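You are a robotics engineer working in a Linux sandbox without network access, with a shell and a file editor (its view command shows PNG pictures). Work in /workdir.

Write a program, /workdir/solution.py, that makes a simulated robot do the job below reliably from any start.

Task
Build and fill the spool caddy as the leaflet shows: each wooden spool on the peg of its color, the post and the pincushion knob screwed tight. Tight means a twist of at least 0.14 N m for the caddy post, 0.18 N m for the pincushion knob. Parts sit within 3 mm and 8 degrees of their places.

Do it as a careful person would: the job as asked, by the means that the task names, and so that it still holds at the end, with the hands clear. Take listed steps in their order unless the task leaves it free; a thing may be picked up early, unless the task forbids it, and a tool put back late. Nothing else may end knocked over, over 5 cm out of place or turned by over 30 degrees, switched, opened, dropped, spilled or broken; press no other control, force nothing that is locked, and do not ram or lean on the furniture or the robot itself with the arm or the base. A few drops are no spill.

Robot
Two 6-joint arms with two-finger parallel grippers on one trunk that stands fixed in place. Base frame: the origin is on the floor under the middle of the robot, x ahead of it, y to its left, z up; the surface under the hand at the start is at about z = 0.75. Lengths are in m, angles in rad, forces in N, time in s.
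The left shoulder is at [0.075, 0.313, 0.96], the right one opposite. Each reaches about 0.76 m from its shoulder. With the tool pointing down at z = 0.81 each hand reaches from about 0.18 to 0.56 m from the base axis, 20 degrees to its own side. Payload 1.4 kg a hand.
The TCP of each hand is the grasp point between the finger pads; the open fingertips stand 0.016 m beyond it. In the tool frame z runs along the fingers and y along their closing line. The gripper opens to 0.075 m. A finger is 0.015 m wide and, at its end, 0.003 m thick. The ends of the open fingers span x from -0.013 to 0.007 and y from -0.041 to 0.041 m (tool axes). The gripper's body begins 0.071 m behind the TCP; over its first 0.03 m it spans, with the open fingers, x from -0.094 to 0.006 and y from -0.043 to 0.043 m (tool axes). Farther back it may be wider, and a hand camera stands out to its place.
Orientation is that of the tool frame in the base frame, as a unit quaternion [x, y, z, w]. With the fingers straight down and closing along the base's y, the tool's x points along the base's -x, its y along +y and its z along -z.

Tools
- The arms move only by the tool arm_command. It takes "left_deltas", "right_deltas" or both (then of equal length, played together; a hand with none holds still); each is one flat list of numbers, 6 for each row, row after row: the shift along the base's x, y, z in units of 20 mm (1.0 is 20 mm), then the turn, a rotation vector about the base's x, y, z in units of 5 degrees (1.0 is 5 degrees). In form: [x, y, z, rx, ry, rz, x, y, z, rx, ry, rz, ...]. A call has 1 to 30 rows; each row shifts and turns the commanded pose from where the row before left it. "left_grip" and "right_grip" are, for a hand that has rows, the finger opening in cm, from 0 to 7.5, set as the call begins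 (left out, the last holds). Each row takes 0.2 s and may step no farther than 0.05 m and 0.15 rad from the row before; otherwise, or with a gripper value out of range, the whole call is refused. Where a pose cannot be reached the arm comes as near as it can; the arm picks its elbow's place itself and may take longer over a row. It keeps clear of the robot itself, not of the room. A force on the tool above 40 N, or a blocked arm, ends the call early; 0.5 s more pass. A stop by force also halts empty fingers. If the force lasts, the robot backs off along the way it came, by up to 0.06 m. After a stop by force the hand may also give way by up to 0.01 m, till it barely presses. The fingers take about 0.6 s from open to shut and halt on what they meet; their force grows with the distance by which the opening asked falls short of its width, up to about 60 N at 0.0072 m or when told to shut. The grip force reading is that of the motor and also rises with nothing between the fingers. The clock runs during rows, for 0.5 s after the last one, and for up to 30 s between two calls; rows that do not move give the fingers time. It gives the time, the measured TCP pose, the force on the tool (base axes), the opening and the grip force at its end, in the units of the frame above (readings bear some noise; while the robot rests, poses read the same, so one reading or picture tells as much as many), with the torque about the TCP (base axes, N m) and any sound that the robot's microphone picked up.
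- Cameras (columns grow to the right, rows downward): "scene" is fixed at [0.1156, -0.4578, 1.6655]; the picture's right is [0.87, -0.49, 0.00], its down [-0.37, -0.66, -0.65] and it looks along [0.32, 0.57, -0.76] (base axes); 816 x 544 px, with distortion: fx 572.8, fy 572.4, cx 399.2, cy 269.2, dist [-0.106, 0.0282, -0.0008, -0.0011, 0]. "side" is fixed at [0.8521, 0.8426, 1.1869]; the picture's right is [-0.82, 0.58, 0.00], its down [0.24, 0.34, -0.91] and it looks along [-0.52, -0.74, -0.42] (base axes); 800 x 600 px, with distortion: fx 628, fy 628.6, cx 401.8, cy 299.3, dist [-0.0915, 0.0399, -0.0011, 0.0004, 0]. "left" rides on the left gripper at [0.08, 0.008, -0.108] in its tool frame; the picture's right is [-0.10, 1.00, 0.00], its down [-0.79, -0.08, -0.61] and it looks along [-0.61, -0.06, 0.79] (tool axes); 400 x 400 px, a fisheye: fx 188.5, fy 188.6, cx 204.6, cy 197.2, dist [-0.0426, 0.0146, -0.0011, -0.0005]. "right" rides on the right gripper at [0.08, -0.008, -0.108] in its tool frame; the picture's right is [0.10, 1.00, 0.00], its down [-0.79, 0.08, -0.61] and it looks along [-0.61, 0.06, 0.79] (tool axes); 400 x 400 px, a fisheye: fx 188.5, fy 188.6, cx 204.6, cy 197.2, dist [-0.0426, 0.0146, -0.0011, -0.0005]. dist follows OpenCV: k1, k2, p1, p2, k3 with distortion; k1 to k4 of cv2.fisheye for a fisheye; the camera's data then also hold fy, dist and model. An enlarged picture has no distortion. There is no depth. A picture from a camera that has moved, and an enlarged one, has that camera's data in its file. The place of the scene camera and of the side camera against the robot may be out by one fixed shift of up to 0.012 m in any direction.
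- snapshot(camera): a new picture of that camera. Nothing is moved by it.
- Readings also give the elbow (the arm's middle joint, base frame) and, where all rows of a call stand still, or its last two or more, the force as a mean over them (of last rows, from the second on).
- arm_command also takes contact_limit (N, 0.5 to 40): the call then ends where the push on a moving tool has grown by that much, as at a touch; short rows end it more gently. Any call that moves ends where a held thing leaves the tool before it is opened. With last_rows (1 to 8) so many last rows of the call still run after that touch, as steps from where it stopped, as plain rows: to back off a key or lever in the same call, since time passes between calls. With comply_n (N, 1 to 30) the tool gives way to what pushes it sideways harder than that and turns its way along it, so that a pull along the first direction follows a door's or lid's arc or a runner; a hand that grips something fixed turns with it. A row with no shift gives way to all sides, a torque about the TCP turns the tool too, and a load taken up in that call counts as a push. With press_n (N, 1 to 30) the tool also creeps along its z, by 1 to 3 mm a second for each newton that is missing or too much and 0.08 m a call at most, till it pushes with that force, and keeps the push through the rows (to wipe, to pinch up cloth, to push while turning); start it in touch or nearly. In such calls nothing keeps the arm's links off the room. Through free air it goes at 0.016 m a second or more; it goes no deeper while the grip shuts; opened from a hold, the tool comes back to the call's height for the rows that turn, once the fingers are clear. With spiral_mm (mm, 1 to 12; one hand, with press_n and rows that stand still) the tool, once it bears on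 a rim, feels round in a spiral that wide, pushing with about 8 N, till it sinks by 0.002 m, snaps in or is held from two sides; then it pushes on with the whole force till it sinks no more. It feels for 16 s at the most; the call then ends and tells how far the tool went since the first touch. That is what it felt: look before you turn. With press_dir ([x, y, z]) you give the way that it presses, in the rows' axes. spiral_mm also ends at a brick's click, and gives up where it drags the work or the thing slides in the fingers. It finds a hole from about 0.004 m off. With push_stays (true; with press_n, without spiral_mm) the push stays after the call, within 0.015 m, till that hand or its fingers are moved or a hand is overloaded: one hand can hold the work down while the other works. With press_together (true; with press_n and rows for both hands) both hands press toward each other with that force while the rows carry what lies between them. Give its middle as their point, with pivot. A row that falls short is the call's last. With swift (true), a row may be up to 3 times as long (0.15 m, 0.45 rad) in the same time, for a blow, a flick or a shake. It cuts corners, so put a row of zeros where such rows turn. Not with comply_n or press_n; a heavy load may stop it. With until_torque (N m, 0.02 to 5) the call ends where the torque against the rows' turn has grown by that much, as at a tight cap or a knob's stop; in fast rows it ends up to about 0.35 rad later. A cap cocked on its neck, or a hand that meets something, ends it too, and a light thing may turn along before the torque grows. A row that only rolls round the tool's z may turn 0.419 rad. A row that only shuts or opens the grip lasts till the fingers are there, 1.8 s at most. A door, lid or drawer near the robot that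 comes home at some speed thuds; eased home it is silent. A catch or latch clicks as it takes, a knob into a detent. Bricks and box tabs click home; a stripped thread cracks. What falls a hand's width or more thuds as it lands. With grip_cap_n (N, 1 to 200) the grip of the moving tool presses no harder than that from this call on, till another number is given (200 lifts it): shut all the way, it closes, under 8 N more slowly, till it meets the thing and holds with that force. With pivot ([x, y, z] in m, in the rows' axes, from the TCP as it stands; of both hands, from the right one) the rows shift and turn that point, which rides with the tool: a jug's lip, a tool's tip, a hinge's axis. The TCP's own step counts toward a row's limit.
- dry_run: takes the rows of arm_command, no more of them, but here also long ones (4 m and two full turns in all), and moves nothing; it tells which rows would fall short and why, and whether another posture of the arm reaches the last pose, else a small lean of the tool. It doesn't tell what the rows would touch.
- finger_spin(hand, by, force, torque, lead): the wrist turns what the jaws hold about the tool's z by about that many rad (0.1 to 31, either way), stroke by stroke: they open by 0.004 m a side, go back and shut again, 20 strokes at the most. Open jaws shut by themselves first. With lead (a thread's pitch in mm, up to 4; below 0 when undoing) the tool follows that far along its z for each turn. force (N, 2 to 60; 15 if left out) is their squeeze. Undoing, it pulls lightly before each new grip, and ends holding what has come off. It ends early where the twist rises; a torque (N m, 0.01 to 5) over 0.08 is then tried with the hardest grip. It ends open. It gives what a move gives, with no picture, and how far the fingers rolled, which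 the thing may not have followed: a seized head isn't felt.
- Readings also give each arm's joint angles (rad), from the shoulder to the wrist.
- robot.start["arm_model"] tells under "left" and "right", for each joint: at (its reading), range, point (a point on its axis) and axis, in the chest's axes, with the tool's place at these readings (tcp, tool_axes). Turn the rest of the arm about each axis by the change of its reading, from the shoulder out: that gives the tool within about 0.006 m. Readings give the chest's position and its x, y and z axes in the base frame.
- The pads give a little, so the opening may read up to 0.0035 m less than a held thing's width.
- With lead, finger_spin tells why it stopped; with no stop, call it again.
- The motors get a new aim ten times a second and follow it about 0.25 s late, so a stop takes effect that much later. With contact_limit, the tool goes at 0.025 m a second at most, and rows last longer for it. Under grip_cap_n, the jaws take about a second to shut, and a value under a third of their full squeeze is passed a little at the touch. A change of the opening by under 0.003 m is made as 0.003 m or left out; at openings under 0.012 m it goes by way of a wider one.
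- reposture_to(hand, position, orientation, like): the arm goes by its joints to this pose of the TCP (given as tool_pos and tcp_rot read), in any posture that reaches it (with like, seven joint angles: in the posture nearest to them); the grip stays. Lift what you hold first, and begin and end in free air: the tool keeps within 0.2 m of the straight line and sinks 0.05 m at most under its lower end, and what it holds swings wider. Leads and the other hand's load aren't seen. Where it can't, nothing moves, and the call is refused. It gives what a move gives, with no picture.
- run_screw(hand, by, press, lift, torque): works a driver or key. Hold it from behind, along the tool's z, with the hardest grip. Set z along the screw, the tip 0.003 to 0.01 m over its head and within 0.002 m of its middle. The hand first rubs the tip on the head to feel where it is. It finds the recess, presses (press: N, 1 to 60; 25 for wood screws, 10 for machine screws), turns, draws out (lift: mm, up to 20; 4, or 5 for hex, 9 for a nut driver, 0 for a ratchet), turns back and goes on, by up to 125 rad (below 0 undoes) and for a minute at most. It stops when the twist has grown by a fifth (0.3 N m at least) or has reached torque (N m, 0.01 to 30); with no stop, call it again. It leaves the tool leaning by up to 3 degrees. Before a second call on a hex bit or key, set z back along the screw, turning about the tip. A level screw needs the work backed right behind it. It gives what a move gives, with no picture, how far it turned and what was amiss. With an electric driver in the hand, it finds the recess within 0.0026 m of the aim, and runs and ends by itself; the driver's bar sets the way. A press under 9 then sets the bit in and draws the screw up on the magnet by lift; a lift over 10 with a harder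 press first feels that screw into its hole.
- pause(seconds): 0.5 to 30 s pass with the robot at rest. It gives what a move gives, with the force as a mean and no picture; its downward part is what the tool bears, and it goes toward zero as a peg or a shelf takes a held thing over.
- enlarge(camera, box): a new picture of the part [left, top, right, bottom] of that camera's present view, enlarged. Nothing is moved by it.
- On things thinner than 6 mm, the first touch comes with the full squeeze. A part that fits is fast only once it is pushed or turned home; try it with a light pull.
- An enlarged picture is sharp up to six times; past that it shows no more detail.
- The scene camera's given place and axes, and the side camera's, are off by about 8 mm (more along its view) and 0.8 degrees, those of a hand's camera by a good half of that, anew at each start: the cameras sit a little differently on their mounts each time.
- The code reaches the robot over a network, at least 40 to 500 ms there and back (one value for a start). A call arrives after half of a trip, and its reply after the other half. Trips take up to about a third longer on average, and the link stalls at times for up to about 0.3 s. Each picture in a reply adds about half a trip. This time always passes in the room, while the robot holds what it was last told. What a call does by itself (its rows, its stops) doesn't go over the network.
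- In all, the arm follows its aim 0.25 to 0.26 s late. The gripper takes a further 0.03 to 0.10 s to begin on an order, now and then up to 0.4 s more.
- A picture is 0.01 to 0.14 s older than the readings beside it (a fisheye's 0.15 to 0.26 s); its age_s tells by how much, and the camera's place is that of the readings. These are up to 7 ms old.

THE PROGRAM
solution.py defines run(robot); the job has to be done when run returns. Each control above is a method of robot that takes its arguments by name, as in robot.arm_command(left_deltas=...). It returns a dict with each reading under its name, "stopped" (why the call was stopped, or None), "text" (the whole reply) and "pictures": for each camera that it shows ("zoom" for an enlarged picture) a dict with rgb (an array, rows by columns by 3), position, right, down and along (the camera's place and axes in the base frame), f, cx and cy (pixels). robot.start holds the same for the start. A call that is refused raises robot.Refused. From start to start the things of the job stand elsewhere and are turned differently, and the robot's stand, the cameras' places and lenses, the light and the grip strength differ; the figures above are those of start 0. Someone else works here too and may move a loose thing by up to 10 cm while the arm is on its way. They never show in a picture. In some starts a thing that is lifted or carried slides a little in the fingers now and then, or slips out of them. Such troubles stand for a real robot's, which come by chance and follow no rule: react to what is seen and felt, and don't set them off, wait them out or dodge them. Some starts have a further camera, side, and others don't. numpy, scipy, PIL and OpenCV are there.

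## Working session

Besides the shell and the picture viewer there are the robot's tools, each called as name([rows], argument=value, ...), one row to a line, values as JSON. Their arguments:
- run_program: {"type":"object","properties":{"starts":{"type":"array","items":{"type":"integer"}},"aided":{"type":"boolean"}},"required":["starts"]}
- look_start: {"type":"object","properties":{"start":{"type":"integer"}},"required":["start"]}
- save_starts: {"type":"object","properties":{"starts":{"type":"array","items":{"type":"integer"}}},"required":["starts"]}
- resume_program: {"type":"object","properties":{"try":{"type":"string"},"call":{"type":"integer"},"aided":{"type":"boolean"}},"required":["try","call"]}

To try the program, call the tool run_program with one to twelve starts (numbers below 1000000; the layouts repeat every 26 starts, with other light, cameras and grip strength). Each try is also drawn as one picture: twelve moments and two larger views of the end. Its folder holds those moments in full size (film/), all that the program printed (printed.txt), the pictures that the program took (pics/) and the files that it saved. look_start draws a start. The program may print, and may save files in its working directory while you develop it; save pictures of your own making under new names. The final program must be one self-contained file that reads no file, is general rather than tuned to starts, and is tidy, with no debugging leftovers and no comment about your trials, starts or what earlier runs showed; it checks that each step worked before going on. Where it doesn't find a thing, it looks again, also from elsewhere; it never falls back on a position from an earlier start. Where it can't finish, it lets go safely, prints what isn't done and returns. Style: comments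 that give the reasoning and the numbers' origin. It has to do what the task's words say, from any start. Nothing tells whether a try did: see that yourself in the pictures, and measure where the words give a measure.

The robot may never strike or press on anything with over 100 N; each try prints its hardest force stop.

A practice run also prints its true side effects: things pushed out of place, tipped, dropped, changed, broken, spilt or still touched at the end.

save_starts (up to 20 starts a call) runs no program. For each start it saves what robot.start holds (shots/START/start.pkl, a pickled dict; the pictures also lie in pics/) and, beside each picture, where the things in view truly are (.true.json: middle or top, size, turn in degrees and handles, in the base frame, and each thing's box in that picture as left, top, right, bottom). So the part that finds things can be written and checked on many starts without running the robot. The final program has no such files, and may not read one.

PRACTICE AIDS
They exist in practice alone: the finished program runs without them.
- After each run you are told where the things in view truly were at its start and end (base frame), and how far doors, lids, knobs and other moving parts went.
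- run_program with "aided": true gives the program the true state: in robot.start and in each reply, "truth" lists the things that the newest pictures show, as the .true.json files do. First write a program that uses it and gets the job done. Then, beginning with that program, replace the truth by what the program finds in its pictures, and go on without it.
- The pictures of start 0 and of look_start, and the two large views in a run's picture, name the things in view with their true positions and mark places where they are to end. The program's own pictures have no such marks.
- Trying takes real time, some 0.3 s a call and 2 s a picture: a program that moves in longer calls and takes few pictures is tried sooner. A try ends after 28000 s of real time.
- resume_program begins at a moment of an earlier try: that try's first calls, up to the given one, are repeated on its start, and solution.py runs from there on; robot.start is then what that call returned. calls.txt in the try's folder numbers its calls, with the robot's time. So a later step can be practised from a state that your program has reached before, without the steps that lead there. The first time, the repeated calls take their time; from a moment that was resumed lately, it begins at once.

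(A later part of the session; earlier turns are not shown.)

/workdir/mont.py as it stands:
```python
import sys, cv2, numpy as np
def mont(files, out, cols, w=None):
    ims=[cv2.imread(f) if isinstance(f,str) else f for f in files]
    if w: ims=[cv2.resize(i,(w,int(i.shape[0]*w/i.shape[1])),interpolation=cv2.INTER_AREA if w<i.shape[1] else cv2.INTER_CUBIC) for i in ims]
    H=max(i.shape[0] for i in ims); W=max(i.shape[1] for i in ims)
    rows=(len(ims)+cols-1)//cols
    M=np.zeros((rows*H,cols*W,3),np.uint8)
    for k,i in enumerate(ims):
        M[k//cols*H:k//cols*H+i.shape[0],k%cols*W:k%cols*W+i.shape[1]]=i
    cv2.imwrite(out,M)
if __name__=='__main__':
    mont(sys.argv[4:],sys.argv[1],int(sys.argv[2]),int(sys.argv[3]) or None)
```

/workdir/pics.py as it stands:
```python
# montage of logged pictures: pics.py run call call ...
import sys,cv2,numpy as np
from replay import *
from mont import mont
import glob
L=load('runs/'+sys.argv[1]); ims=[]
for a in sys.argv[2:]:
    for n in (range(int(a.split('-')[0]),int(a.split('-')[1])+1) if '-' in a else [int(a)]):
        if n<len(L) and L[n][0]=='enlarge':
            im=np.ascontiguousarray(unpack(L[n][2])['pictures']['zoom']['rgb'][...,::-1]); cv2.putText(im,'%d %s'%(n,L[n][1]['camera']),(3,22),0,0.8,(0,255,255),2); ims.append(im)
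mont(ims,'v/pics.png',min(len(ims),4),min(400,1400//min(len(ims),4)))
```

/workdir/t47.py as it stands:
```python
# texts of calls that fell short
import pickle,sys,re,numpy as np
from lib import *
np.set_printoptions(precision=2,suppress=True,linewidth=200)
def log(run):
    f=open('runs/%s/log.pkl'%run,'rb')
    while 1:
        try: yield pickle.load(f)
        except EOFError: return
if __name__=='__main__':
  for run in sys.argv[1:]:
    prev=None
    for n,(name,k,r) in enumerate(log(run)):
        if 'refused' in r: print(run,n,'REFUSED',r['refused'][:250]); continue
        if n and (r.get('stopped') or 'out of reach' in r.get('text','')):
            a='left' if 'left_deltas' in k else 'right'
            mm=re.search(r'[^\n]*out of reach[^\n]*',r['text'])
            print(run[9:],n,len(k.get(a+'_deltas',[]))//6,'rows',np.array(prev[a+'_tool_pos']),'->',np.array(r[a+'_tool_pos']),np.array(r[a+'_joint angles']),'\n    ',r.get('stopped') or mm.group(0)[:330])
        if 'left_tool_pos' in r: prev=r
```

run_program(starts=[16,17,18,19,20,21,22,23,24,25,116,111], aided=false)

```text
start 16: the program ran to its end; ended at 1756 s after 876 calls; force stops 0; side effects: none; picture: runs/034_start16/film.png
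truly, at the start (base frame, m): caddy base middle [0.525, 0.14, 0.775], turned -90.0 degrees; green wooden spool middle [0.506, 0.452, 0.779], turned 6.0 degrees; white wooden spool middle [0.47, 0.365, 0.779], turned 180.0 degrees; red wooden spool middle [0.54, 0.277, 0.779], turned 145.0 degrees; purple wooden spool middle [0.448, 0.422, 0.779], turned 7.0 degrees; yellow wooden spool middle [0.53, 0.365, 0.779], turned 180.0 degrees; blue wooden spool middle [0.589, 0.513, 0.77], turned 61.0 degrees; orange wooden spool middle [0.624, 0.395, 0.779], turned 102.0 degrees; upper caddy tier middle [0.498, -0.055, 0.769], turned -90.0 degrees; pink-wound steel bobbin middle [0.515, -0.155, 0.765], turned 38.0 degrees; pink-wound steel bobbin middle [0.534, -0.207, 0.761], turned -62.0 degrees; pink-wound steel bobbin middle [0.587, -0.227, 0.756], turned -22.0 degrees; brass thimble middle [0.397, -0.246, 0.761], turned -3.0 degrees; caddy post middle [0.637, 0.277, 0.764], turned -10.0 degrees; pincushion knob middle [0.605, -0.055, 0.781], turned 180.0 degrees; spool board middle [0.53, 0.365, 0.754], turned -90.0 degrees
truly, at the end (base frame, m): caddy base middle [0.524, 0.143, 0.775], turned -92.0 degrees; green wooden spool middle [0.582, 0.113, 0.79], turned 81.0 degrees; white wooden spool middle [0.485, 0.196, 0.79], turned 98.0 degrees; red wooden spool middle [0.458, 0.145, 0.79], turned 63.0 degrees; purple wooden spool middle [0.541, 0.206, 0.79], turned -85.0 degrees; yellow wooden spool middle [0.536, 0.078, 0.79], turned -83.0 degrees; blue wooden spool middle [0.585, 0.169, 0.79], turned -20.0 degrees; orange wooden spool middle [0.481, 0.092, 0.79], turned -31.0 degrees; upper caddy tier middle [0.524, 0.143, 0.861], turned 178.0 degrees;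 pink-wound steel bobbin middle [0.552, 0.169, 0.863], turned -123.0 degrees; pink-wound steel bobbin middle [0.55, 0.114, 0.863], turned 137.0 degrees; pink-wound steel bobbin middle [0.497, 0.171, 0.863], turned -85.0 degrees; brass thimble middle [0.497, 0.116, 0.868], turned 21.0 degrees; caddy post middle [0.524, 0.143, 0.825], turned 115.0 degrees; pincushion knob middle [0.524, 0.143, 0.89], turned 120.0 degrees; spool board middle [0.511, 0.366, 0.754], turned -93.0 degrees
Setback: the caddy post is not to be seen in the hand.
The caddy is built and filled.

start 17: the program ran to its end; ended at 1409 s after 834 calls; force stops 0; side effects: none; picture: runs/034_start17/film.png
truly, at the start (base frame, m): caddy base middle [0.536, 0.069, 0.775], turned -92.0 degrees; green wooden spool middle [0.539, 0.427, 0.77], turned -176.0 degrees; white wooden spool middle [0.468, 0.29, 0.779], turned -119.0 degrees; red wooden spool middle [0.466, 0.236, 0.779], turned 169.0 degrees; purple wooden spool middle [0.466, 0.365, 0.779], turned 169.0 degrees; yellow wooden spool middle [0.523, 0.307, 0.779], turned 176.0 degrees; blue wooden spool middle [0.378, 0.173, 0.77], turned 74.0 degrees; orange wooden spool middle [0.313, 0.432, 0.77], turned 134.0 degrees; upper caddy tier middle [0.498, -0.105, 0.769], turned -90.0 degrees; pink-wound steel bobbin middle [0.465, -0.205, 0.765], turned 180.0 degrees; pink-wound steel bobbin middle [0.516, -0.231, 0.765], turned -131.0 degrees; pink-wound steel bobbin middle [0.296, -0.063, 0.756], turned -130.0 degrees; brass thimble middle [0.697, -0.174, 0.761], turned -93.0 degrees; caddy post middle [0.607, 0.364, 0.772], turned -69.0 degrees; pincushion knob middle [0.286, -0.209, 0.772], turned 48.0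 degrees; spool board middle [0.523, 0.307, 0.754], turned -94.0 degrees
truly, at the end (base frame, m): caddy base middle [0.541, 0.073, 0.775], turned -93.0 degrees; green wooden spool middle [0.599, 0.042, 0.79], turned -143.0 degrees; white wooden spool middle [0.503, 0.127, 0.79], turned -60.0 degrees; red wooden spool middle [0.476, 0.077, 0.79], turned -104.0 degrees; purple wooden spool middle [0.559, 0.136, 0.79], turned -142.0 degrees; yellow wooden spool middle [0.553, 0.009, 0.79], turned -116.0 degrees; blue wooden spool middle [0.602, 0.099, 0.79], turned 142.0 degrees; orange wooden spool middle [0.498, 0.024, 0.79], turned 151.0 degrees; upper caddy tier middle [0.541, 0.073, 0.861], turned -3.0 degrees; pink-wound steel bobbin middle [0.57, 0.099, 0.863], turned 88.0 degrees; pink-wound steel bobbin middle [0.515, 0.102, 0.863], turned 158.0 degrees; pink-wound steel bobbin middle [0.567, 0.044, 0.863], turned 66.0 degrees; brass thimble middle [0.514, 0.047, 0.868], turned -71.0 degrees; caddy post middle [0.541, 0.073, 0.825], turned 76.0 degrees; pincushion knob middle [0.541, 0.073, 0.89], turned 160.0 degrees; spool board middle [0.523, 0.307, 0.754], turned -94.0 degrees
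The caddy is built and filled.

start 18: the program ran to its end; ended at 1637 s after 834 calls; force stops 0; side effects: none; picture: runs/034_start18/film.png
truly, at the start (base frame, m): caddy base middle [0.544, 0.173, 0.775], turned -86.0 degrees; green wooden spool middle [0.447, 0.473, 0.779], turned 112.0 degrees; white wooden spool middle [0.47, 0.415, 0.779], turned 180.0 degrees; red wooden spool middle [0.534, 0.327, 0.779], turned -111.0 degrees; purple wooden spool middle [0.53, 0.475, 0.779], turned 180.0 degrees; yellow wooden spool middle [0.53, 0.415, 0.779], turned 180.0 degrees; blue wooden spool middle [0.348, 0.138, 0.77], turned -8.0 degrees; orange wooden spool middle [0.348, 0.275, 0.77], turned -10.0 degrees; upper caddy tier middle [0.498, -0.005, 0.769], turned -90.0 degrees; pink-wound steel bobbin middle [0.441, -0.101, 0.765], turned -16.0 degrees; pink-wound steel bobbin middle [0.515, -0.105, 0.765], turned 180.0 degrees; pink-wound steel bobbin middle [0.369, -0.156, 0.756], turned -128.0 degrees; brass thimble middle [0.593, -0.04, 0.77], turned -80.0 degrees; caddy post middle [0.66, 0.408, 0.764], turned 4.0 degrees; pincushion knob middle [0.563, -0.149, 0.781], turned -175.0 degrees; spool board middle [0.53, 0.415, 0.754], turned -90.0 degrees
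truly, at the end (base frame, m): caddy base middle [0.544, 0.176, 0.775], turned -89.0 degrees; green wooden spool middle [0.604, 0.149, 0.79], turned -166.0 degrees; white wooden spool middle [0.502, 0.227, 0.79], turned -71.0 degrees; red wooden spool middle [0.478, 0.174, 0.79], turned -7.0 degrees; purple wooden spool middle [0.558, 0.241, 0.79], turned -98.0 degrees; yellow wooden spool middle [0.56, 0.112, 0.79], turned -78.0 degrees; blue wooden spool middle [0.602, 0.206, 0.79], turned 125.0 degrees; orange wooden spool middle [0.504, 0.124, 0.79], turned 123.0 degrees; upper caddy tier middle [0.544, 0.176, 0.861], turned 1.0 degrees; pink-wound steel bobbin middle [0.571, 0.149, 0.863], turned 176.0 degrees; pink-wound steel bobbin middle [0.516, 0.203, 0.863], turned 112.0 degrees; pink-wound steel bobbin middle [0.57, 0.204, 0.863], turned 65.0 degrees; brass thimble middle [0.516, 0.148, 0.868], turned -68.0 degrees; caddy post middle [0.544, 0.176, 0.825], turned 94.0 degrees; pincushion knob middle [0.544, 0.176, 0.89], turned -35.0 degrees; spool board middle [0.527, 0.414, 0.754], turned -90.0 degrees
Setback: the caddy post sits badly in the hand.
The caddy is built and filled.

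start 19: the program ran to its end; ended at 1598 s after 809 calls; force stops 0; side effects: none; picture: runs/034_start19/film.png
truly, at the start (base frame, m): caddy base middle [0.502, 0.142, 0.775], turned 6.0 degrees; green wooden spool middle [0.507, 0.484, 0.77], turned 20.0 degrees; white wooden spool middle [0.443, 0.373, 0.779], turned 140.0 degrees; red wooden spool middle [0.378, 0.298, 0.77], turned -10.0 degrees; purple wooden spool middle [0.53, 0.425, 0.779], turned 180.0 degrees; yellow wooden spool middle [0.53, 0.365, 0.779], turned 180.0 degrees; blue wooden spool middle [0.6, 0.49, 0.77], turned 67.0 degrees; orange wooden spool middle [0.599, 0.31, 0.779], turned -76.0 degrees; upper caddy tier middle [0.498, -0.055, 0.769], turned -90.0 degrees; pink-wound steel bobbin middle [0.451, -0.152, 0.765], turned 108.0 degrees; pink-wound steel bobbin middle [0.515, -0.179, 0.765], turned 100.0 degrees; pink-wound steel bobbin middle [0.642, -0.098, 0.765], turned -83.0 degrees; brass thimble middle [0.473, -0.255, 0.761], turned 16.0 degrees; caddy post middle [0.669, 0.43, 0.764], turned 52.0 degrees; pincushion knob middle [0.734, -0.136, 0.772], turned -80.0 degrees; spool board middle [0.53, 0.365, 0.754], turned -90.0 degrees
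truly, at the end (base frame, m): caddy base middle [0.504, 0.142, 0.775], turned 3.0 degrees; green wooden spool middle [0.529, 0.202, 0.79], turned 82.0 degrees; white wooden spool middle [0.455, 0.098, 0.79], turned -147.0 degrees; red wooden spool middle [0.508, 0.076, 0.79], turned 73.0 degrees; purple wooden spool middle [0.439, 0.153, 0.79], turned -92.0 degrees; yellow wooden spool middle [0.568, 0.159, 0.79], turned -97.0 degrees; blue wooden spool middle [0.472, 0.2, 0.79], turned 91.0 degrees; orange wooden spool middle [0.558, 0.103, 0.79], turned -2.0 degrees; upper caddy tier middle [0.504, 0.142, 0.861], turned 3.0 degrees; pink-wound steel bobbin middle [0.53, 0.17, 0.863], turned 23.0 degrees; pink-wound steel bobbin middle [0.478, 0.113, 0.863], turned 113.0 degrees; pink-wound steel bobbin middle [0.475, 0.168, 0.863], turned -150.0 degrees; brass thimble middle [0.532, 0.118, 0.868], turned 131.0 degrees; caddy post middle [0.504, 0.142, 0.825], turned -114.0 degrees; pincushion knob middle [0.504, 0.142, 0.89], turned 29.0 degrees; spool board middle [0.53, 0.365, 0.754], turned -90.0 degrees
The caddy is built and filled.

start 20: the program ran to its end; ended at 1901 s after 1481 calls; force stops 0; side effects: none; picture: runs/034_start20/film.png
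truly, at the start (base frame, m): caddy base middle [0.529, 0.093, 0.775], turned -91.0 degrees; green wooden spool middle [0.528, 0.376, 0.779], turned 48.0 degrees; white wooden spool middle [0.473, 0.323, 0.779], turned 179.0 degrees; red wooden spool middle [0.388, 0.245, 0.77], turned -132.0 degrees; purple wooden spool middle [0.536, 0.453, 0.764], turned -7.0 degrees; yellow wooden spool middle [0.533, 0.323, 0.779], turned 179.0 degrees; blue wooden spool middle [0.405, 0.406, 0.77], turned -69.0 degrees; orange wooden spool middle [0.673, 0.348, 0.77], turned -134.0 degrees; upper caddy tier middle [0.498, -0.105, 0.769], turned -90.0 degrees; pink-wound steel bobbin middle [0.532, -0.186, 0.765], turned 57.0 degrees; pink-wound steel bobbin middle [0.502, -0.236, 0.765], turned -8.0 degrees; pink-wound steel bobbin middle [0.61, -0.257, 0.761], turned 129.0 degrees; brass thimble middle [0.523, -0.318, 0.761], turned 159.0 degrees; caddy post middle [0.587, 0.283, 0.773], turned -175.0 degrees; pincushion knob middle [0.733, -0.18, 0.772], turned -119.0 degrees; spool board middle [0.533, 0.323, 0.754], turned -91.0 degrees
truly, at the end (base frame, m): caddy base middle [0.53, 0.095, 0.775], turned -96.0 degrees; green wooden spool middle [0.585, 0.061, 0.79], turned 123.0 degrees; white wooden spool middle [0.493, 0.15, 0.79], turned -84.0 degrees; red wooden spool middle [0.463, 0.101, 0.79], turned -31.0 degrees; purple wooden spool middle [0.55, 0.157, 0.79], turned -126.0 degrees; yellow wooden spool middle [0.538, 0.03, 0.79], turned -96.0 degrees; blue wooden spool middle [0.591, 0.118, 0.79], turned 13.0 degrees; orange wooden spool middle [0.484, 0.048, 0.79], turned -42.0 degrees; upper caddy tier middle [0.53, 0.095, 0.861], turned -5.0 degrees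; pink-wound steel bobbin middle [0.505, 0.125, 0.863], turned -10.0 degrees; pink-wound steel bobbin middle [0.555, 0.065, 0.863], turned 110.0 degrees; pink-wound steel bobbin middle [0.56, 0.12, 0.863], turned 172.0 degrees; brass thimble middle [0.501, 0.07, 0.868], turned -161.0 degrees; caddy post middle [0.53, 0.095, 0.825], turned 73.0 degrees; pincushion knob middle [0.53, 0.095, 0.89], turned -1.0 degrees; spool board middle [0.533, 0.323, 0.754], turned -91.0 degrees
Setback: the thimble does not sit right.
Setback: the thimble does not get any nearer to its seat.
The caddy is built and filled.

start 21: the program ran to its end; ended at 1845 s after 867 calls; force stops 0; side effects: none; picture: runs/034_start21/film.png
truly, at the start (base frame, m): caddy base middle [0.527, -0.117, 0.775], turned -90.0 degrees; green wooden spool middle [0.473, 0.246, 0.764], turned 4.0 degrees; white wooden spool middle [0.47, 0.115, 0.779], turned 180.0 degrees; red wooden spool middle [0.418, 0.281, 0.77], turned 176.0 degrees; purple wooden spool middle [0.53, 0.175, 0.779], turned 180.0 degrees; yellow wooden spool middle [0.53, 0.115, 0.779], turned 180.0 degrees; blue wooden spool middle [0.653, 0.075, 0.773], turned 108.0 degrees; orange wooden spool middle [0.685, 0.198, 0.77], turned -94.0 degrees; upper caddy tier middle [0.498, -0.305, 0.769], turned -90.0 degrees; pink-wound steel bobbin middle [0.511, -0.389, 0.765], turned 73.0 degrees; pink-wound steel bobbin middle [0.458, -0.44, 0.765], turned -92.0 degrees; pink-wound steel bobbin middle [0.64, -0.487, 0.756], turned 142.0 degrees; brass thimble middle [0.384, -0.186, 0.761], turned -106.0 degrees; caddy post middle [0.627, 0.255, 0.764], turned -145.0 degrees; pincushion knob middle [0.594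, -0.296, 0.781], turned -172.0 degrees; bobbin board middle [0.54, -0.345, 0.758], turned -90.0 degrees
truly, at the end (base frame, m): caddy base middle [0.53, -0.114, 0.775], turned -93.0 degrees; green wooden spool middle [0.588, -0.146, 0.79], turned -6.0 degrees; white wooden spool middle [0.492, -0.061, 0.79], turned -111.0 degrees; red wooden spool middle [0.465, -0.111, 0.79], turned -145.0 degrees; purple wooden spool middle [0.548, -0.051, 0.79], turned -83.0 degrees; yellow wooden spool middle [0.541, -0.179, 0.79], turned -113.0 degrees; blue wooden spool middle [0.591, -0.089, 0.79], turned -138.0 degrees; orange wooden spool middle [0.487, -0.164, 0.79], turned -36.0 degrees; upper caddy tier middle [0.531, -0.114, 0.861], turned 87.0 degrees; pink-wound steel bobbin middle [0.556, -0.143, 0.863], turned -140.0 degrees; pink-wound steel bobbin middle [0.505, -0.085, 0.863], turned -126.0 degrees; pink-wound steel bobbin middle [0.56, -0.088, 0.863], turned 29.0 degrees; brass thimble middle [0.502, -0.141, 0.868], turned -67.0 degrees; caddy post middle [0.53, -0.114, 0.825], turned 120.0 degrees; pincushion knob middle [0.53, -0.114, 0.89], turned -22.0 degrees; bobbin board middle [0.54, -0.345, 0.758], turned -90.0 degrees
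Setback: the caddy post is not to be seen in the hand.
The caddy is built and filled.

start 22: the program ran to its end; ended at 1850 s after 926 calls; force stops 0; side effects: none; picture: runs/034_start22/film.png
truly, at the start (base frame, m): caddy base middle [0.523, 0.058, 0.775], turned -94.0 degrees; green wooden spool middle [0.47, 0.325, 0.779], turned 180.0 degrees; white wooden spool middle [0.476, 0.281, 0.779], turned 83.0 degrees; red wooden spool middle [0.394, 0.392, 0.77], turned -63.0 degrees; purple wooden spool middle [0.53, 0.345, 0.779], turned 15.0 degrees; yellow wooden spool middle [0.53, 0.265, 0.779], turned 180.0 degrees; blue wooden spool middle [0.404, 0.208, 0.764], turned 82.0 degrees; orange wooden spool middle [0.482, 0.42, 0.77], turned -66.0 degrees; upper caddy tier middle [0.498, -0.155, 0.769], turned -90.0 degrees; pink-wound steel bobbin middle [0.523, -0.314, 0.76], turned 176.0 degrees; pink-wound steel bobbin middle [0.503, -0.262, 0.765], turned -109.0 degrees; pink-wound steel bobbin middle [0.437, -0.299, 0.765], turned 51.0 degrees; brass thimble middle [0.757, -0.289, 0.761], turned 152.0 degrees; caddy post middle [0.636, 0.26, 0.768], turned -64.0 degrees; pincushion knob middle [0.492, -0.373, 0.772], turned 130.0 degrees; spool board middle [0.53, 0.265, 0.754], turned -90.0 degrees
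truly, at the end (base frame, m): caddy base middle [0.524, 0.063, 0.775], turned -97.0 degrees; green wooden spool middle [0.579, 0.028, 0.79], turned -58.0 degrees; white wooden spool middle [0.489, 0.119, 0.79], turned 127.0 degrees; red wooden spool middle [0.459, 0.071, 0.79], turned 11.0 degrees; purple wooden spool middle [0.546, 0.125, 0.79], turned 95.0 degrees; yellow wooden spool middle [0.53, -0.002, 0.79], turned -84.0 degrees; blue wooden spool middle [0.586, 0.084, 0.79], turned 110.0 degrees; orange wooden spool middle [0.477, 0.017, 0.79], turned 8.0 degrees; upper caddy tier middle [0.524, 0.063, 0.861], turned 83.0 degrees; pink-wound steel bobbin middle [0.501, 0.094, 0.863], turned 149.0 degrees; pink-wound steel bobbin middle [0.548, 0.032, 0.863], turned -5.0 degrees; pink-wound steel bobbin middle [0.555, 0.087, 0.863], turned -113.0 degrees; brass thimble middle [0.493, 0.039, 0.868], turned 177.0 degrees; caddy post middle [0.524, 0.063, 0.825], turned -137.0 degrees; pincushion knob middle [0.524, 0.063, 0.89], turned -30.0 degrees; spool board middle [0.53, 0.265, 0.754], turned -90.0 degrees
Setback: the fingers missed the yellow spool.
The caddy is built and filled.

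start 23: the program ran to its end; ended at 1630 s after 795 calls; force stops 0; side effects: none; picture: runs/034_start23/film.png
truly, at the start (base frame, m): caddy base middle [0.535, -0.015, 0.775], turned -89.0 degrees; green wooden spool middle [0.481, 0.305, 0.779], turned 6.0 degrees; white wooden spool middle [0.463, 0.197, 0.779], turned 87.0 degrees; red wooden spool middle [0.657, 0.343, 0.77], turned 175.0 degrees; purple wooden spool middle [0.533, 0.309, 0.779], turned 178.0 degrees; yellow wooden spool middle [0.53, 0.215, 0.779], turned 180.0 degrees; blue wooden spool middle [0.643, 0.249, 0.77], turned -136.0 degrees; orange wooden spool middle [0.366, 0.138, 0.77], turned -97.0 degrees; upper caddy tier middle [0.535, -0.198, 0.769], turned 115.0 degrees; pink-wound steel bobbin middle [0.465, -0.305, 0.765], turned 180.0 degrees; pink-wound steel bobbin middle [0.5, -0.314, 0.765], turned 178.0 degrees; pink-wound steel bobbin middle [0.402, -0.159, 0.756], turned 153.0 degrees; brass thimble middle [0.437, -0.26, 0.77], turned -116.0 degrees; caddy post middle [0.576, 0.132, 0.773], turned 59.0 degrees; pincushion knob middle [0.553, -0.413, 0.772], turned -152.0 degrees; spool board middle [0.53, 0.215, 0.754], turned -90.0 degrees
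truly, at the end (base frame, m): caddy base middle [0.533, -0.011, 0.775], turned -92.0 degrees; green wooden spool middle [0.591, -0.041, 0.79], turned 54.0 degrees; white wooden spool middle [0.494, 0.041, 0.79], turned 136.0 degrees; red wooden spool middle [0.468, -0.009, 0.79], turned -144.0 degrees; purple wooden spool middle [0.549, 0.053, 0.79], turned 178.0 degrees; yellow wooden spool middle [0.546, -0.075, 0.79], turned -137.0 degrees; blue wooden spool middle [0.593, 0.016, 0.79], turned -37.0 degrees; orange wooden spool middle [0.491, -0.061, 0.79], turned -49.0 degrees; upper caddy tier middle [0.534, -0.011, 0.861], turned -93.0 degrees; pink-wound steel bobbin middle [0.562, 0.015, 0.863], turned 37.0 degrees; pink-wound steel bobbin middle [0.559, -0.04, 0.863], turned -45.0 degrees; pink-wound steel bobbin middle [0.507, 0.018, 0.863], turned 81.0 degrees; brass thimble middle [0.504, -0.038, 0.868], turned -94.0 degrees; caddy post middle [0.533, -0.011, 0.825], turned 133.0 degrees; pincushion knob middle [0.533, -0.011, 0.89], turned -16.0 degrees; bobbin board middle [0.539, -0.246, 0.758], turned -90.0 degrees
The caddy is built and filled.

start 24: the program ran to its end; ended at 1632 s after 914 calls; force stops 0; side effects: none; picture: runs/034_start24/film.png
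truly, at the start (base frame, m): caddy base middle [0.534, 0.035, 0.775], turned -81.0 degrees; green wooden spool middle [0.47, 0.325, 0.779], turned 180.0 degrees; white wooden spool middle [0.47, 0.265, 0.779], turned 180.0 degrees; red wooden spool middle [0.333, 0.188, 0.77], turned -148.0 degrees; purple wooden spool middle [0.483, 0.382, 0.77], turned 71.0 degrees; yellow wooden spool middle [0.53, 0.265, 0.779], turned 180.0 degrees; blue wooden spool middle [0.615, 0.33, 0.779], turned -145.0 degrees; orange wooden spool middle [0.548, 0.315, 0.779], turned 112.0 degrees; upper caddy tier middle [0.498, -0.155, 0.769], turned -90.0 degrees; pink-wound steel bobbin middle [0.462, -0.284, 0.765], turned 164.0 degrees; pink-wound steel bobbin middle [0.504, -0.244, 0.765], turned -6.0 degrees; pink-wound steel bobbin middle [0.381, -0.33, 0.756], turned -130.0 degrees; brass thimble middle [0.403, -0.198, 0.761], turned -24.0 degrees; caddy post middle [0.659, 0.364, 0.764], turned 166.0 degrees; pincushion knob middle [0.711, -0.296, 0.772], turned -147.0 degrees; bobbin board middle [0.54, -0.195, 0.758], turned -90.0 degrees
truly, at the end (base frame, m): caddy base middle [0.539, 0.046, 0.775], turned -81.0 degrees; green wooden spool middle [0.602, 0.026, 0.79], turned -121.0 degrees; white wooden spool middle [0.49, 0.09, 0.79], turned -134.0 degrees; red wooden spool middle [0.473, 0.036, 0.79], turned -101.0 degrees; purple wooden spool middle [0.543, 0.111, 0.79], turned 72.0 degrees; yellow wooden spool middle [0.563, -0.015, 0.79], turned -151.0 degrees; blue wooden spool middle [0.593, 0.083, 0.79], turned -128.0 degrees; orange wooden spool middle [0.506, -0.011, 0.79], turned 142.0 degrees; upper caddy tier middle [0.538, 0.045, 0.861], turned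 9.0 degrees; pink-wound steel bobbin middle [0.57, 0.022, 0.863], turned -59.0 degrees; pink-wound steel bobbin middle [0.507, 0.068, 0.863], turned -45.0 degrees; pink-wound steel bobbin middle [0.561, 0.077, 0.863], turned 87.0 degrees; brass thimble middle [0.515, 0.014, 0.868], turned 9.0 degrees; caddy post middle [0.539, 0.046, 0.825], turned -174.0 degrees; pincushion knob middle [0.539, 0.046, 0.89], turned -61.0 degrees; spool board middle [0.524, 0.265, 0.754], turned -88.0 degrees
Setback: the left arm was stopped: stopped in row 6 (left hand): the held thing left the tool; the commanded pose is now the measured one.
The caddy is built and filled.

start 25: the program ran to its end; ended at 1424 s after 807 calls; force stops 0; side effects: none; picture: runs/034_start25/film.png
truly, at the start (base frame, m): caddy base middle [0.513, 0.096, 0.775], turned -90.0 degrees; green wooden spool middle [0.471, 0.393, 0.779], turned 36.0 degrees; white wooden spool middle [0.478, 0.308, 0.779], turned -176.0 degrees; red wooden spool middle [0.612, 0.228, 0.779], turned 150.0 degrees; purple wooden spool middle [0.533, 0.373, 0.779], turned -176.0 degrees; yellow wooden spool middle [0.538, 0.313, 0.779], turned -176.0 degrees; blue wooden spool middle [0.491, 0.444, 0.77], turned 178.0 degrees; orange wooden spool middle [0.623, 0.303, 0.779], turned 120.0 degrees; upper caddy tier middle [0.575, -0.095, 0.769], turned 43.0 degrees; pink-wound steel bobbin middle [0.465, -0.205, 0.765], turned 180.0 degrees; pink-wound steel bobbin middle [0.518, -0.241, 0.765], turned 6.0 degrees; pink-wound steel bobbin middle [0.334, 0.038, 0.756], turned -75.0 degrees; brass thimble middle [0.641, -0.317, 0.761], turned 146.0 degrees; caddy post middle [0.54, 0.467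, 0.764], turned -27.0 degrees; pincushion knob middle [0.571, -0.305, 0.772], turned -124.0 degrees; spool board middle [0.538, 0.313, 0.754], turned -86.0 degrees
truly, at the end (base frame, m): caddy base middle [0.516, 0.098, 0.775], turned -92.0 degrees; green wooden spool middle [0.574, 0.068, 0.79], turned 106.0 degrees; white wooden spool middle [0.476, 0.15, 0.79], turned -127.0 degrees; red wooden spool middle [0.45, 0.1, 0.79], turned -102.0 degrees; purple wooden spool middle [0.532, 0.161, 0.79], turned -95.0 degrees; yellow wooden spool middle [0.529, 0.034, 0.79], turned -88.0 degrees; blue wooden spool middle [0.576, 0.124, 0.79], turned -108.0 degrees; orange wooden spool middle [0.473, 0.048, 0.79], turned -151.0 degrees; upper caddy tier middle [0.516, 0.098, 0.861], turned 178.0 degrees; pink-wound steel bobbin middle [0.544, 0.124, 0.863], turned 87.0 degrees; pink-wound steel bobbin middle [0.49, 0.126, 0.863], turned -56.0 degrees; pink-wound steel bobbin middle [0.543, 0.07, 0.863], turned 81.0 degrees; brass thimble middle [0.488, 0.072, 0.868], turned -166.0 degrees; caddy post middle [0.516, 0.098, 0.825], turned -140.0 degrees; pincushion knob middle [0.516, 0.098, 0.89], turned 11.0 degrees; spool board middle [0.538, 0.313, 0.754], turned -86.0 degrees
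Setback: the bobbin is not to be seen in the hand.
Setback: the bobbin is not to be seen in the hand.
The caddy is built and filled.

start 116: the program ran to its end; ended at 1740 s after 916 calls; force stops 0; side effects: none; picture: runs/034_start116/film.png
truly, at the start (base frame, m): caddy base middle [0.52, 0.293, 0.775], turned -45.0 degrees; green wooden spool middle [0.23, 0.478, 0.77], turned 175.0 degrees; white wooden spool middle [0.322, 0.414, 0.779], turned -135.0 degrees; red wooden spool middle [0.428, 0.571, 0.77], turned -132.0 degrees; purple wooden spool middle [0.299, 0.494, 0.779], turned 43.0 degrees; yellow wooden spool middle [0.364, 0.456, 0.779], turned -135.0 degrees; blue wooden spool middle [0.437, 0.406, 0.779], turned 122.0 degrees; orange wooden spool middle [0.354, 0.299, 0.77], turned 138.0 degrees; upper caddy tier middle [0.639, 0.136, 0.769], turned -45.0 degrees; pink-wound steel bobbin middle [0.709, -0.019, 0.76], turned -144.0 degrees; pink-wound steel bobbin middle [0.695, 0.083, 0.765], turned -124.0 degrees; pink-wound steel bobbin middle [0.696, 0.242, 0.765], turned -122.0 degrees; brass thimble middle [0.534, 0.116, 0.761], turned -63.0 degrees; caddy post middle [0.493, 0.482, 0.764], turned 35.0 degrees; pincushion knob middle [0.444, 0.113, 0.772], turned -111.0 degrees; spool board middle [0.364, 0.456, 0.754], turned -45.0 degrees
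truly, at the end (base frame, m): caddy base middle [0.517, 0.297, 0.775], turned -47.0 degrees; green wooden spool middle [0.58, 0.316, 0.79], turned -172.0 degrees; white wooden spool middle [0.451, 0.307, 0.79], turned -31.0 degrees; red wooden spool middle [0.468, 0.253, 0.79], turned -49.0 degrees; purple wooden spool middle [0.484, 0.354, 0.79], turned 116.0 degrees; yellow wooden spool middle [0.571, 0.26, 0.79], turned -52.0 degrees; blue wooden spool middle [0.541, 0.358, 0.79], turned -103.0 degrees; orange wooden spool middle [0.521, 0.231, 0.79], turned -129.0 degrees; upper caddy tier middle [0.517, 0.297, 0.861], turned 132.0 degrees; pink-wound steel bobbin middle [0.478, 0.299, 0.863], turned -73.0 degrees; pink-wound steel bobbin middle [0.556, 0.295, 0.863], turned 79.0 degrees; pink-wound steel bobbin middle [0.519, 0.336, 0.863], turned 103.0 degrees; brass thimble middle [0.515, 0.258, 0.868], turned 42.0 degrees; caddy post middle [0.517, 0.297, 0.825], turned -122.0 degrees; pincushion knob middle [0.517, 0.297, 0.89], turned 17.0 degrees; spool board middle [0.364, 0.456, 0.754], turned -45.0 degrees
Setback: no hand can get at the bobbin.
The caddy is built and filled.

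start 111: the program ran to its end; ended at 1654 s after 957 calls; force stops 0; side effects: none; picture: runs/034_start111/film.png
truly, at the start (base frame, m): caddy base middle [0.522, 0.18, 0.775], turned -8.0 degrees; green wooden spool middle [0.47, 0.475, 0.779], turned 180.0 degrees; white wooden spool middle [0.456, 0.422, 0.779], turned 65.0 degrees; red wooden spool middle [0.441, 0.339, 0.779], turned 49.0 degrees; purple wooden spool middle [0.53, 0.475, 0.779], turned 180.0 degrees; yellow wooden spool middle [0.519, 0.394, 0.779], turned -140.0 degrees; blue wooden spool middle [0.506, 0.338, 0.779], turned -73.0 degrees; orange wooden spool middle [0.284, 0.422, 0.77], turned 84.0 degrees; upper caddy tier middle [0.498, -0.005, 0.769], turned -90.0 degrees; pink-wound steel bobbin middle [0.458, -0.13, 0.765], turned -22.0 degrees; pink-wound steel bobbin middle [0.515, -0.105, 0.765], turned 180.0 degrees; pink-wound steel bobbin middle [0.55, -0.163, 0.76], turned 177.0 degrees; brass thimble middle [0.306, 0.21, 0.761], turned -53.0 degrees; caddy post middle [0.594, 0.449, 0.773], turned -105.0 degrees; pincushion knob middle [0.694, -0.149, 0.772], turned -153.0 degrees; spool board middle [0.53, 0.415, 0.754], turned -90.0 degrees
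truly, at the end (base frame, m): caddy base middle [0.524, 0.179, 0.775], turned -3.0 degrees; green wooden spool middle [0.555, 0.236, 0.79], turned -69.0 degrees; white wooden spool middle [0.47, 0.141, 0.79], turned 159.0 degrees; red wooden spool middle [0.52, 0.113, 0.79], turned 156.0 degrees; purple wooden spool middle [0.46, 0.196, 0.79], turned -114.0 degrees; yellow wooden spool middle [0.589, 0.19, 0.79], turned -34.0 degrees; blue wooden spool middle [0.498, 0.239, 0.79], turned 24.0 degrees; orange wooden spool middle [0.573, 0.135, 0.79], turned 110.0 degrees; upper caddy tier middle [0.524, 0.178, 0.861], turned 87.0 degrees; pink-wound steel bobbin middle [0.498, 0.207, 0.863], turned -96.0 degrees; pink-wound steel bobbin middle [0.553, 0.204, 0.863], turned 85.0 degrees; pink-wound steel bobbin middle [0.495, 0.152, 0.863], turned -111.0 degrees; brass thimble middle [0.551, 0.148, 0.868], turned -9.0 degrees; caddy post middle [0.524, 0.179, 0.825], turned -86.0 degrees; pincushion knob middle [0.524, 0.179, 0.89], turned -19.0 degrees; spool board middle [0.53, 0.415, 0.754], turned -90.0 degrees
Setback: the caddy post does not go onto its peg.
The caddy is built and filled.
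```

```bash
cd /workdir; ls runs/034_start20; cat t71.py; for s in 16 17 18 19 20 21 22 23 24 25 116 111; do echo "$s: $(grep -c BLOCKED runs/034_start$s/say.txt) blocked; $(grep -c 'NO SIDE' runs/034_start$s/say.txt); $(grep 'Setback' runs/034_start$s/say.txt | cut -c1-70 | tr '\n' ' ')"; done
```

```text
calls.txt
film
film.png
log.pkl
pics
printed.txt
say.txt
solution.py
state_0.pkl
state_1.pkl
state_10.pkl
state_11.pkl
state_12.pkl
state_13.pkl
state_2.pkl
state_3.pkl
state_4.pkl
state_5.pkl
state_6.pkl
state_7.pkl
state_8.pkl
state_9.pkl
state_survey.pkl
from t47 import *
for run in sys.argv[1:]:
    L=list(log(run)); lines=open('runs/%s/say.txt'%run).read().split('\n')
    idx=[i for i,l in enumerate(lines) if 'plan thimble' in l and ' seat ' in l]
    if not idx: continue
    i=idx[-1]; hand='left' if ' left ' in lines[i] else 'right'; gs=[]; ins=None
    for l in lines[i+1:]:
        if 'gauge' in l: gs.append(l)
        if 'inspect' in l or 'Setback' in l or 'stroke' in l: ins=l; break
    n=int(gs[-1].split()[0][1:])
    while 'left_tool_pos' not in L[n][2]: n-=1
    R=Rotation.from_quat(L[n][2][hand+'_tcp_rot']).as_matrix(); h=heading_of(-R[:,0]+R[:,2])
    offs=[];y0=None
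    for name,k,r in L[n+3:]:
        tr={t['name']:t for t in r.get('truth',[])}
        if 'brass thimble' in tr and 'upper caddy tier' in tr:
            t,T=tr['brass thimble'],tr['upper caddy tier']
            if t['centre'][2]-T['centre'][2]>0.0075: continue
            if y0 is None: y0=T['yaw']
            d=(np.array(t['centre'])-T['centre'])[:2]*1000; a=wrap(heading_of(d)-np.radians(T['yaw'])-np.pi/4,np.pi/2)
            ang=heading_of(d)-a-np.radians(T['yaw']-y0)
            offs.append((tuple(t['centre']),tuple(T['centre']),*(turn(2,ang-h)[:2,:2]@[length(d)-38.8,a*39]),np.degrees(wrap(ang-h))))
    o=np.array([x[2:] for x in set(offs)])
    print(run[4:],'true',o.mean(0).round(1),len(o),'| last',re.sub(' +',' ',gs[-1].split('gauge')[1].split('sup')[0]),'|',re.sub(' +',' ',ins.split(']',1)[1])[:70],len(gs))
16: 0 blocked; 0; [106 180] PRINT Setback: the caddy post is not to be seen in the hand. 
17: 0 blocked; 0; 
18: 0 blocked; 0; [134 207] PRINT Setback: the caddy post sits badly in the hand. 
19: 0 blocked; 0; 
20: 0 blocked; 0; [840 1435] PRINT Setback: the thimble does not sit right. [1261 1652] PRINT Setback: the thimble does not get any nearer to its  
21: 1 blocked; 0; [133 202] PRINT Setback: the caddy post is not to be seen in the hand. 
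22: 0 blocked; 0; [315 582] PRINT Setback: the fingers missed the yellow spool. 
23: 1 blocked; 0; 
24: 0 blocked; 0; [130 170] PRINT Setback: the left arm was stopped: stopped in row 6 (l 
25: 0 blocked; 0; [668 1159] PRINT Setback: the bobbin is not to be seen in the hand. [700 1229] PRINT Setback: the bobbin is not to be seen in the hand. 
116: 4 blocked; 0; [786 1426] PRINT Setback: no hand can get at the bobbin. 
111: 7 blocked; 0; [214 268] PRINT Setback: the caddy post does not go onto its peg. 
```

```bash
cd /workdir; grep -n "STATE 12" runs/034_start20/say.txt; awk '/STATE 12/{f=1} f' runs/034_start20/say.txt | sed 's/  */ /g; s/\[ /[/g; s/ \]/]/g; s/ cpu [0-9.]*//; s/ dheld.*//' | cut -c1-150 | head -150
```

```text
212:[789 1326] STATE 12 after call 788
[789 1326] STATE 12 after call 788
[789 1326] plan thimble [518 -321 760] t0 right cost 2.14 spin 225 pitch 54 open 33 q [-0.06 0.65 0.71 -0.72 0.06 -0.02]
[794 1346] down err [1.12 0.44 1.42] F [-0.8 1.2 3.]
[799 1359] stroke 110 0.00 caddy 107.0 off [-1.74 3.68] drift [-1.47 2.25] []
[805 1376] stroke 110 0.00 caddy 108.8 off [-0.81 -1.48] drift [-1.27 -0.91] []
[810 1385] stroke 13 0.00 caddy 10.6 off [-2.51 -0.13] drift [-3.33 2.93] []
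[811 1388] plan thimble [518 -321 760] t0 right cost 1.62 seat pitch 50 open 33 q [-0.06 0.63 0.65 -0.58 0.05 -0.02]
[815 1401] hover [0.43 0.53 0.] [518 -320 760] t0 ok sunk -0.6
[816 1404] down err [0.6 0.14 0.35] F [1.4 1.3 3.9]
[819 1407] held [0.24 -0.02 -1.5] swing 0.5 open 15.7/7.2 sup 0.77
[821 1412] held [0.49 -0.13 -0.64] swing 0.5 open 15.7/7.2 sup 0.66
[822 1412] gauge [-5.82 -2.3 27.7] lean [-0.46 1. 0.] + sup 0.79
[827 1420] aim 235:1.0@5 23:0.6@5 6:1.3@7 36:1.6@6 3:0.2@4 b [2.26 -2.57] s [3.37 -0.56]
[828 1420] gauge [0.5 -0.96 16.13] lean [-0.5 -0.45 0.] + sup 0.77
[835 1430] aim 6:0.5@16 2:0.7@16 6:0.5@15 2:0.5@22 2:0.7@16 2:0.5@23 2:0.4@15 b [4.75 -2.57] s [0.63 -0.56]
[837 1432] gauge [0.34 -0.03 0.16] lean [-0.41 -2.69 0.] + sup 0.46
[840 1435] inspect [-1.55 1.89 0.31] lean [6.07 -1.03 0.] + sup
[840 1435] PRINT Setback: the thimble does not sit right.
[844 1444] tier yaw rel 0.7 [] abs -34.2
[845 1444] plan thimble [526 54 867] t6 right cost 2.40 seat pitch 52 open 33 q [0.5 0.88 -0.43 0.44 0.68 -0.64]
[848 1464] GONE thimble [526 54 867] t6
[892 1464] search None False thimble none
[892 1464] hover gone none REPLAN sunk 0.0
[906 1482] search None True thimble [523 50 875] t0
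[906 1482] plan thimble [523 50 875] t0 right cost 2.14 seat pitch 50 open 33 q [0.5 0.87 -0.45 0.51 0.66 -0.66]
[909 1494] GONE thimble [523 50 875] t0
[952 1494] search None False thimble none
[952 1494] hover gone none REPLAN sunk 0.0
[966 1511] search None True thimble [523 50 875] t0
[966 1511] plan thimble [523 50 875] t0 right cost 2.15 seat pitch 50 open 33 q [0.5 0.87 -0.45 0.51 0.66 -0.66]
[969 1523] GONE thimble [523 50 875] t0
[1015 1523] search None False thimble none
[1015 1523] hover gone none REPLAN sunk 0.0
[1029 1542] search None True thimble [523 50 875] t0
[1029 1542] plan thimble [523 50 875] t0 right cost 2.03 seat pitch 50 open 33 q [0.55 0.74 -0.18 0.2 0.39 -0.31]
[1032 1554] hover [3.82 4.48 -6.97] [527 54 868] t0 REPLAN sunk 0.0
[1032 1554] plan thimble [527 54 868] t0 right cost 2.47 seat pitch 50 open 33 q [0.5 0.91 -0.48 0.5 0.66 -0.65]
[1035 1563] GONE thimble [527 54 868] t0
[1079 1563] search None False thimble none
[1079 1563] hover gone none REPLAN sunk 0.0
[1093 1580] search None True thimble [523 50 875] t0
[1093 1580] plan thimble [523 50 875] t0 right cost 2.17 seat pitch 52 open 33 q [0.52 0.77 -0.24 0.27 0.55 -0.46]
[1096 1593] GONE thimble [523 50 875] t0
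[1140 1593] search None False thimble none
[1140 1593] hover gone none REPLAN sunk 0.0
[1154 1610] search None True thimble [523 50 875] t0
[1154 1610] plan thimble [523 50 875] t0 right cost 2.14 seat pitch 50 open 33 q [0.52 0.79 -0.29 0.32 0.53 -0.47]
[1157 1623] GONE thimble [523 50 875] t0
[1200 1623] search None False thimble none
[1200 1623] hover gone none REPLAN sunk 0.0
[1214 1639] search None True thimble [523 50 875] t0
[1214 1639] plan thimble [523 50 875] t0 right cost 2.13 seat pitch 50 open 33 q [0.5 0.87 -0.45 0.51 0.66 -0.66]
[1217 1652] GONE thimble [523 50 875] t0
[1261 1652] search None False thimble none
[1261 1652] hover gone none REPLAN sunk 0.0
[1261 1652] PRINT Setback: the thimble does not get any nearer to its seat.
[1265 1670] tier yaw rel 0.7 [] abs -34.2
[1278 1670] search None True thimble [523 50 875] t0
[1278 1670] plan thimble [523 50 875] t0 right cost 1.26 spin 45 pitch 40 open 33 q [0.55 0.91 -0.61 0.69 0.42 -0.52]
[1282 1695] down err [1.8 0.59 1.23] F [1.1 0.2 3.1]
[1287 1704] stroke 49 0.00 caddy 45.2 off [-2.48 2.02] drift [-0.72 1.31] []
[1288 1708] plan thimble [523 50 875] t0 right cost 2.27 seat pitch 45 open 33 q [0.52 0.93 -0.62 0.69 0.59 -0.69]
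[1292 1722] GONE thimble [523 50 875] t0
[1339 1722] search None False thimble none
[1339 1722] hover gone none REPLAN sunk 0.0
[1410 1742] search None True thimble [499 63 868] t0
[1410 1742] plan thimble [499 63 868] t0 right cost 1.29 seat pitch 40 open 33 q [0.68 0.76 -0.3 0.41 0.03 0.01]
[1415 1775] hover [0. 0. 0.] [499 63 868] t0 ok sunk 0.0
[1416 1781] down err [1.5 0.93 1.77] F [-0.4 1.4 3.2]
[1419 1784] held [2.24 -0.57 -2.21] swing 1.3 open 14.3/6.2 sup 0.82
[1421 1787] held [-0.14 0.01 0.49] swing 0.6 open 14.3/6.2 sup 0.93
[1423 1787] gauge [-3.54 0.02 26.33] lean [-0.73 0.25 0.] ++ sup 0.96
[1427 1794] aim 236:2.1@4 23:1.8@3 23:0.5@2 2:0.4@2 b [-0.32 2.41] s [1.69 -0.73]
[1429 1794] gauge [1.11 0. 16.16] lean [0.85 0.15 0.] ++ sup 0.95
[1431 1797] aim 36:0.8@17 3:0.7@20 b [-0.32 2.91] s [1.69 -1.02]
[1435 1800] gauge [0.51 -0.55 0.41] lean [1.27 0.61 0.] ++ sup 0.40
[1439 1804] inspect [-0.73 -0.41 1.34] lean [0.03 -2.66 0.] ++ sup
[1439 1804] STATE 13 after call 1438
[1444 1821] down err [0.9 0.03 1.92] F [-0.7 0.6 2.6]
[1449 1834] stroke 110 2.00 caddy 107.7 off [-0.01 0.8] drift [-0.07 -0.98] []
[1454 1849] stroke 110 0.00 caddy 106.7 off [-3.2 3.44] drift [-1.86 3.38] []
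[1460 1866] stroke 110 0.00 caddy 108.7 off [-3.12 0.16] drift [-2.11 -0.39] []
[1466 1879] stroke 52 0.00 caddy 50.5 off [-2.51 1.38] drift [-1.19 3.34] []
[1471 1891] tier yaw rel 0.3 [] abs -95.4
[1482 1891] PRINT The caddy is built and filled.
[1482 1891] real time 3708.51
```

```bash
cd /workdir; python3 pics.py 034_start20 836-839 846-847 905 908 1031 1412-1414; sed -n 845,850p runs/034_start20/calls.txt | cut -c1-200; grep -c . runs/034_start20/calls.txt; head -5 runs/034_start20/say.txt | cut -c1-250
```

```text
845 1457.3 s reposture_to
846 1464.3 s arm_command
847 1464.3 s enlarge
848 1466.9 s enlarge
849 1467.0 s enlarge
850 1467.2 s enlarge
1481
[15 7] overview base [519.84  74.99] -91.91 true [None, None] leaflet [654.7   70.22] -0.92 boards [[527.0, -163.0, -1, 0.105], [528.0, 305.0, 88, 0.095]] true []
[61 103] calib left 9 rms [0.31 0.25 0.31 0.05 0.06 0.07] offset [  5.48   3.65  -5.    51.92 -19.16   8.5 ]
[61 103] calib right 9 rms [0.35 0.22 0.16 0.04 0.05 0.04] offset [ -1.43   3.5   -5.09  -2.86  -6.94 -16.82]
[69 103] overview base [523.15  90.97] -91.26 true [None, None] leaflet [658.14  87.84] -0.24 boards [[533.0, -147.0, 0, 0.105], [529.0, 321.0, -1, 0.095]] true []
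[130 103] search None False cpu 15.69 post [582 280 774] t92; green [524 373 779] t0; yellow [529 320 779] t0; orange [669 346 770] t0; red [383 243 770] t0; white [469 321 779] t0; purple [532 450 765] t90; blue [401 404 770] t0; tier [ 492 -107  76
```

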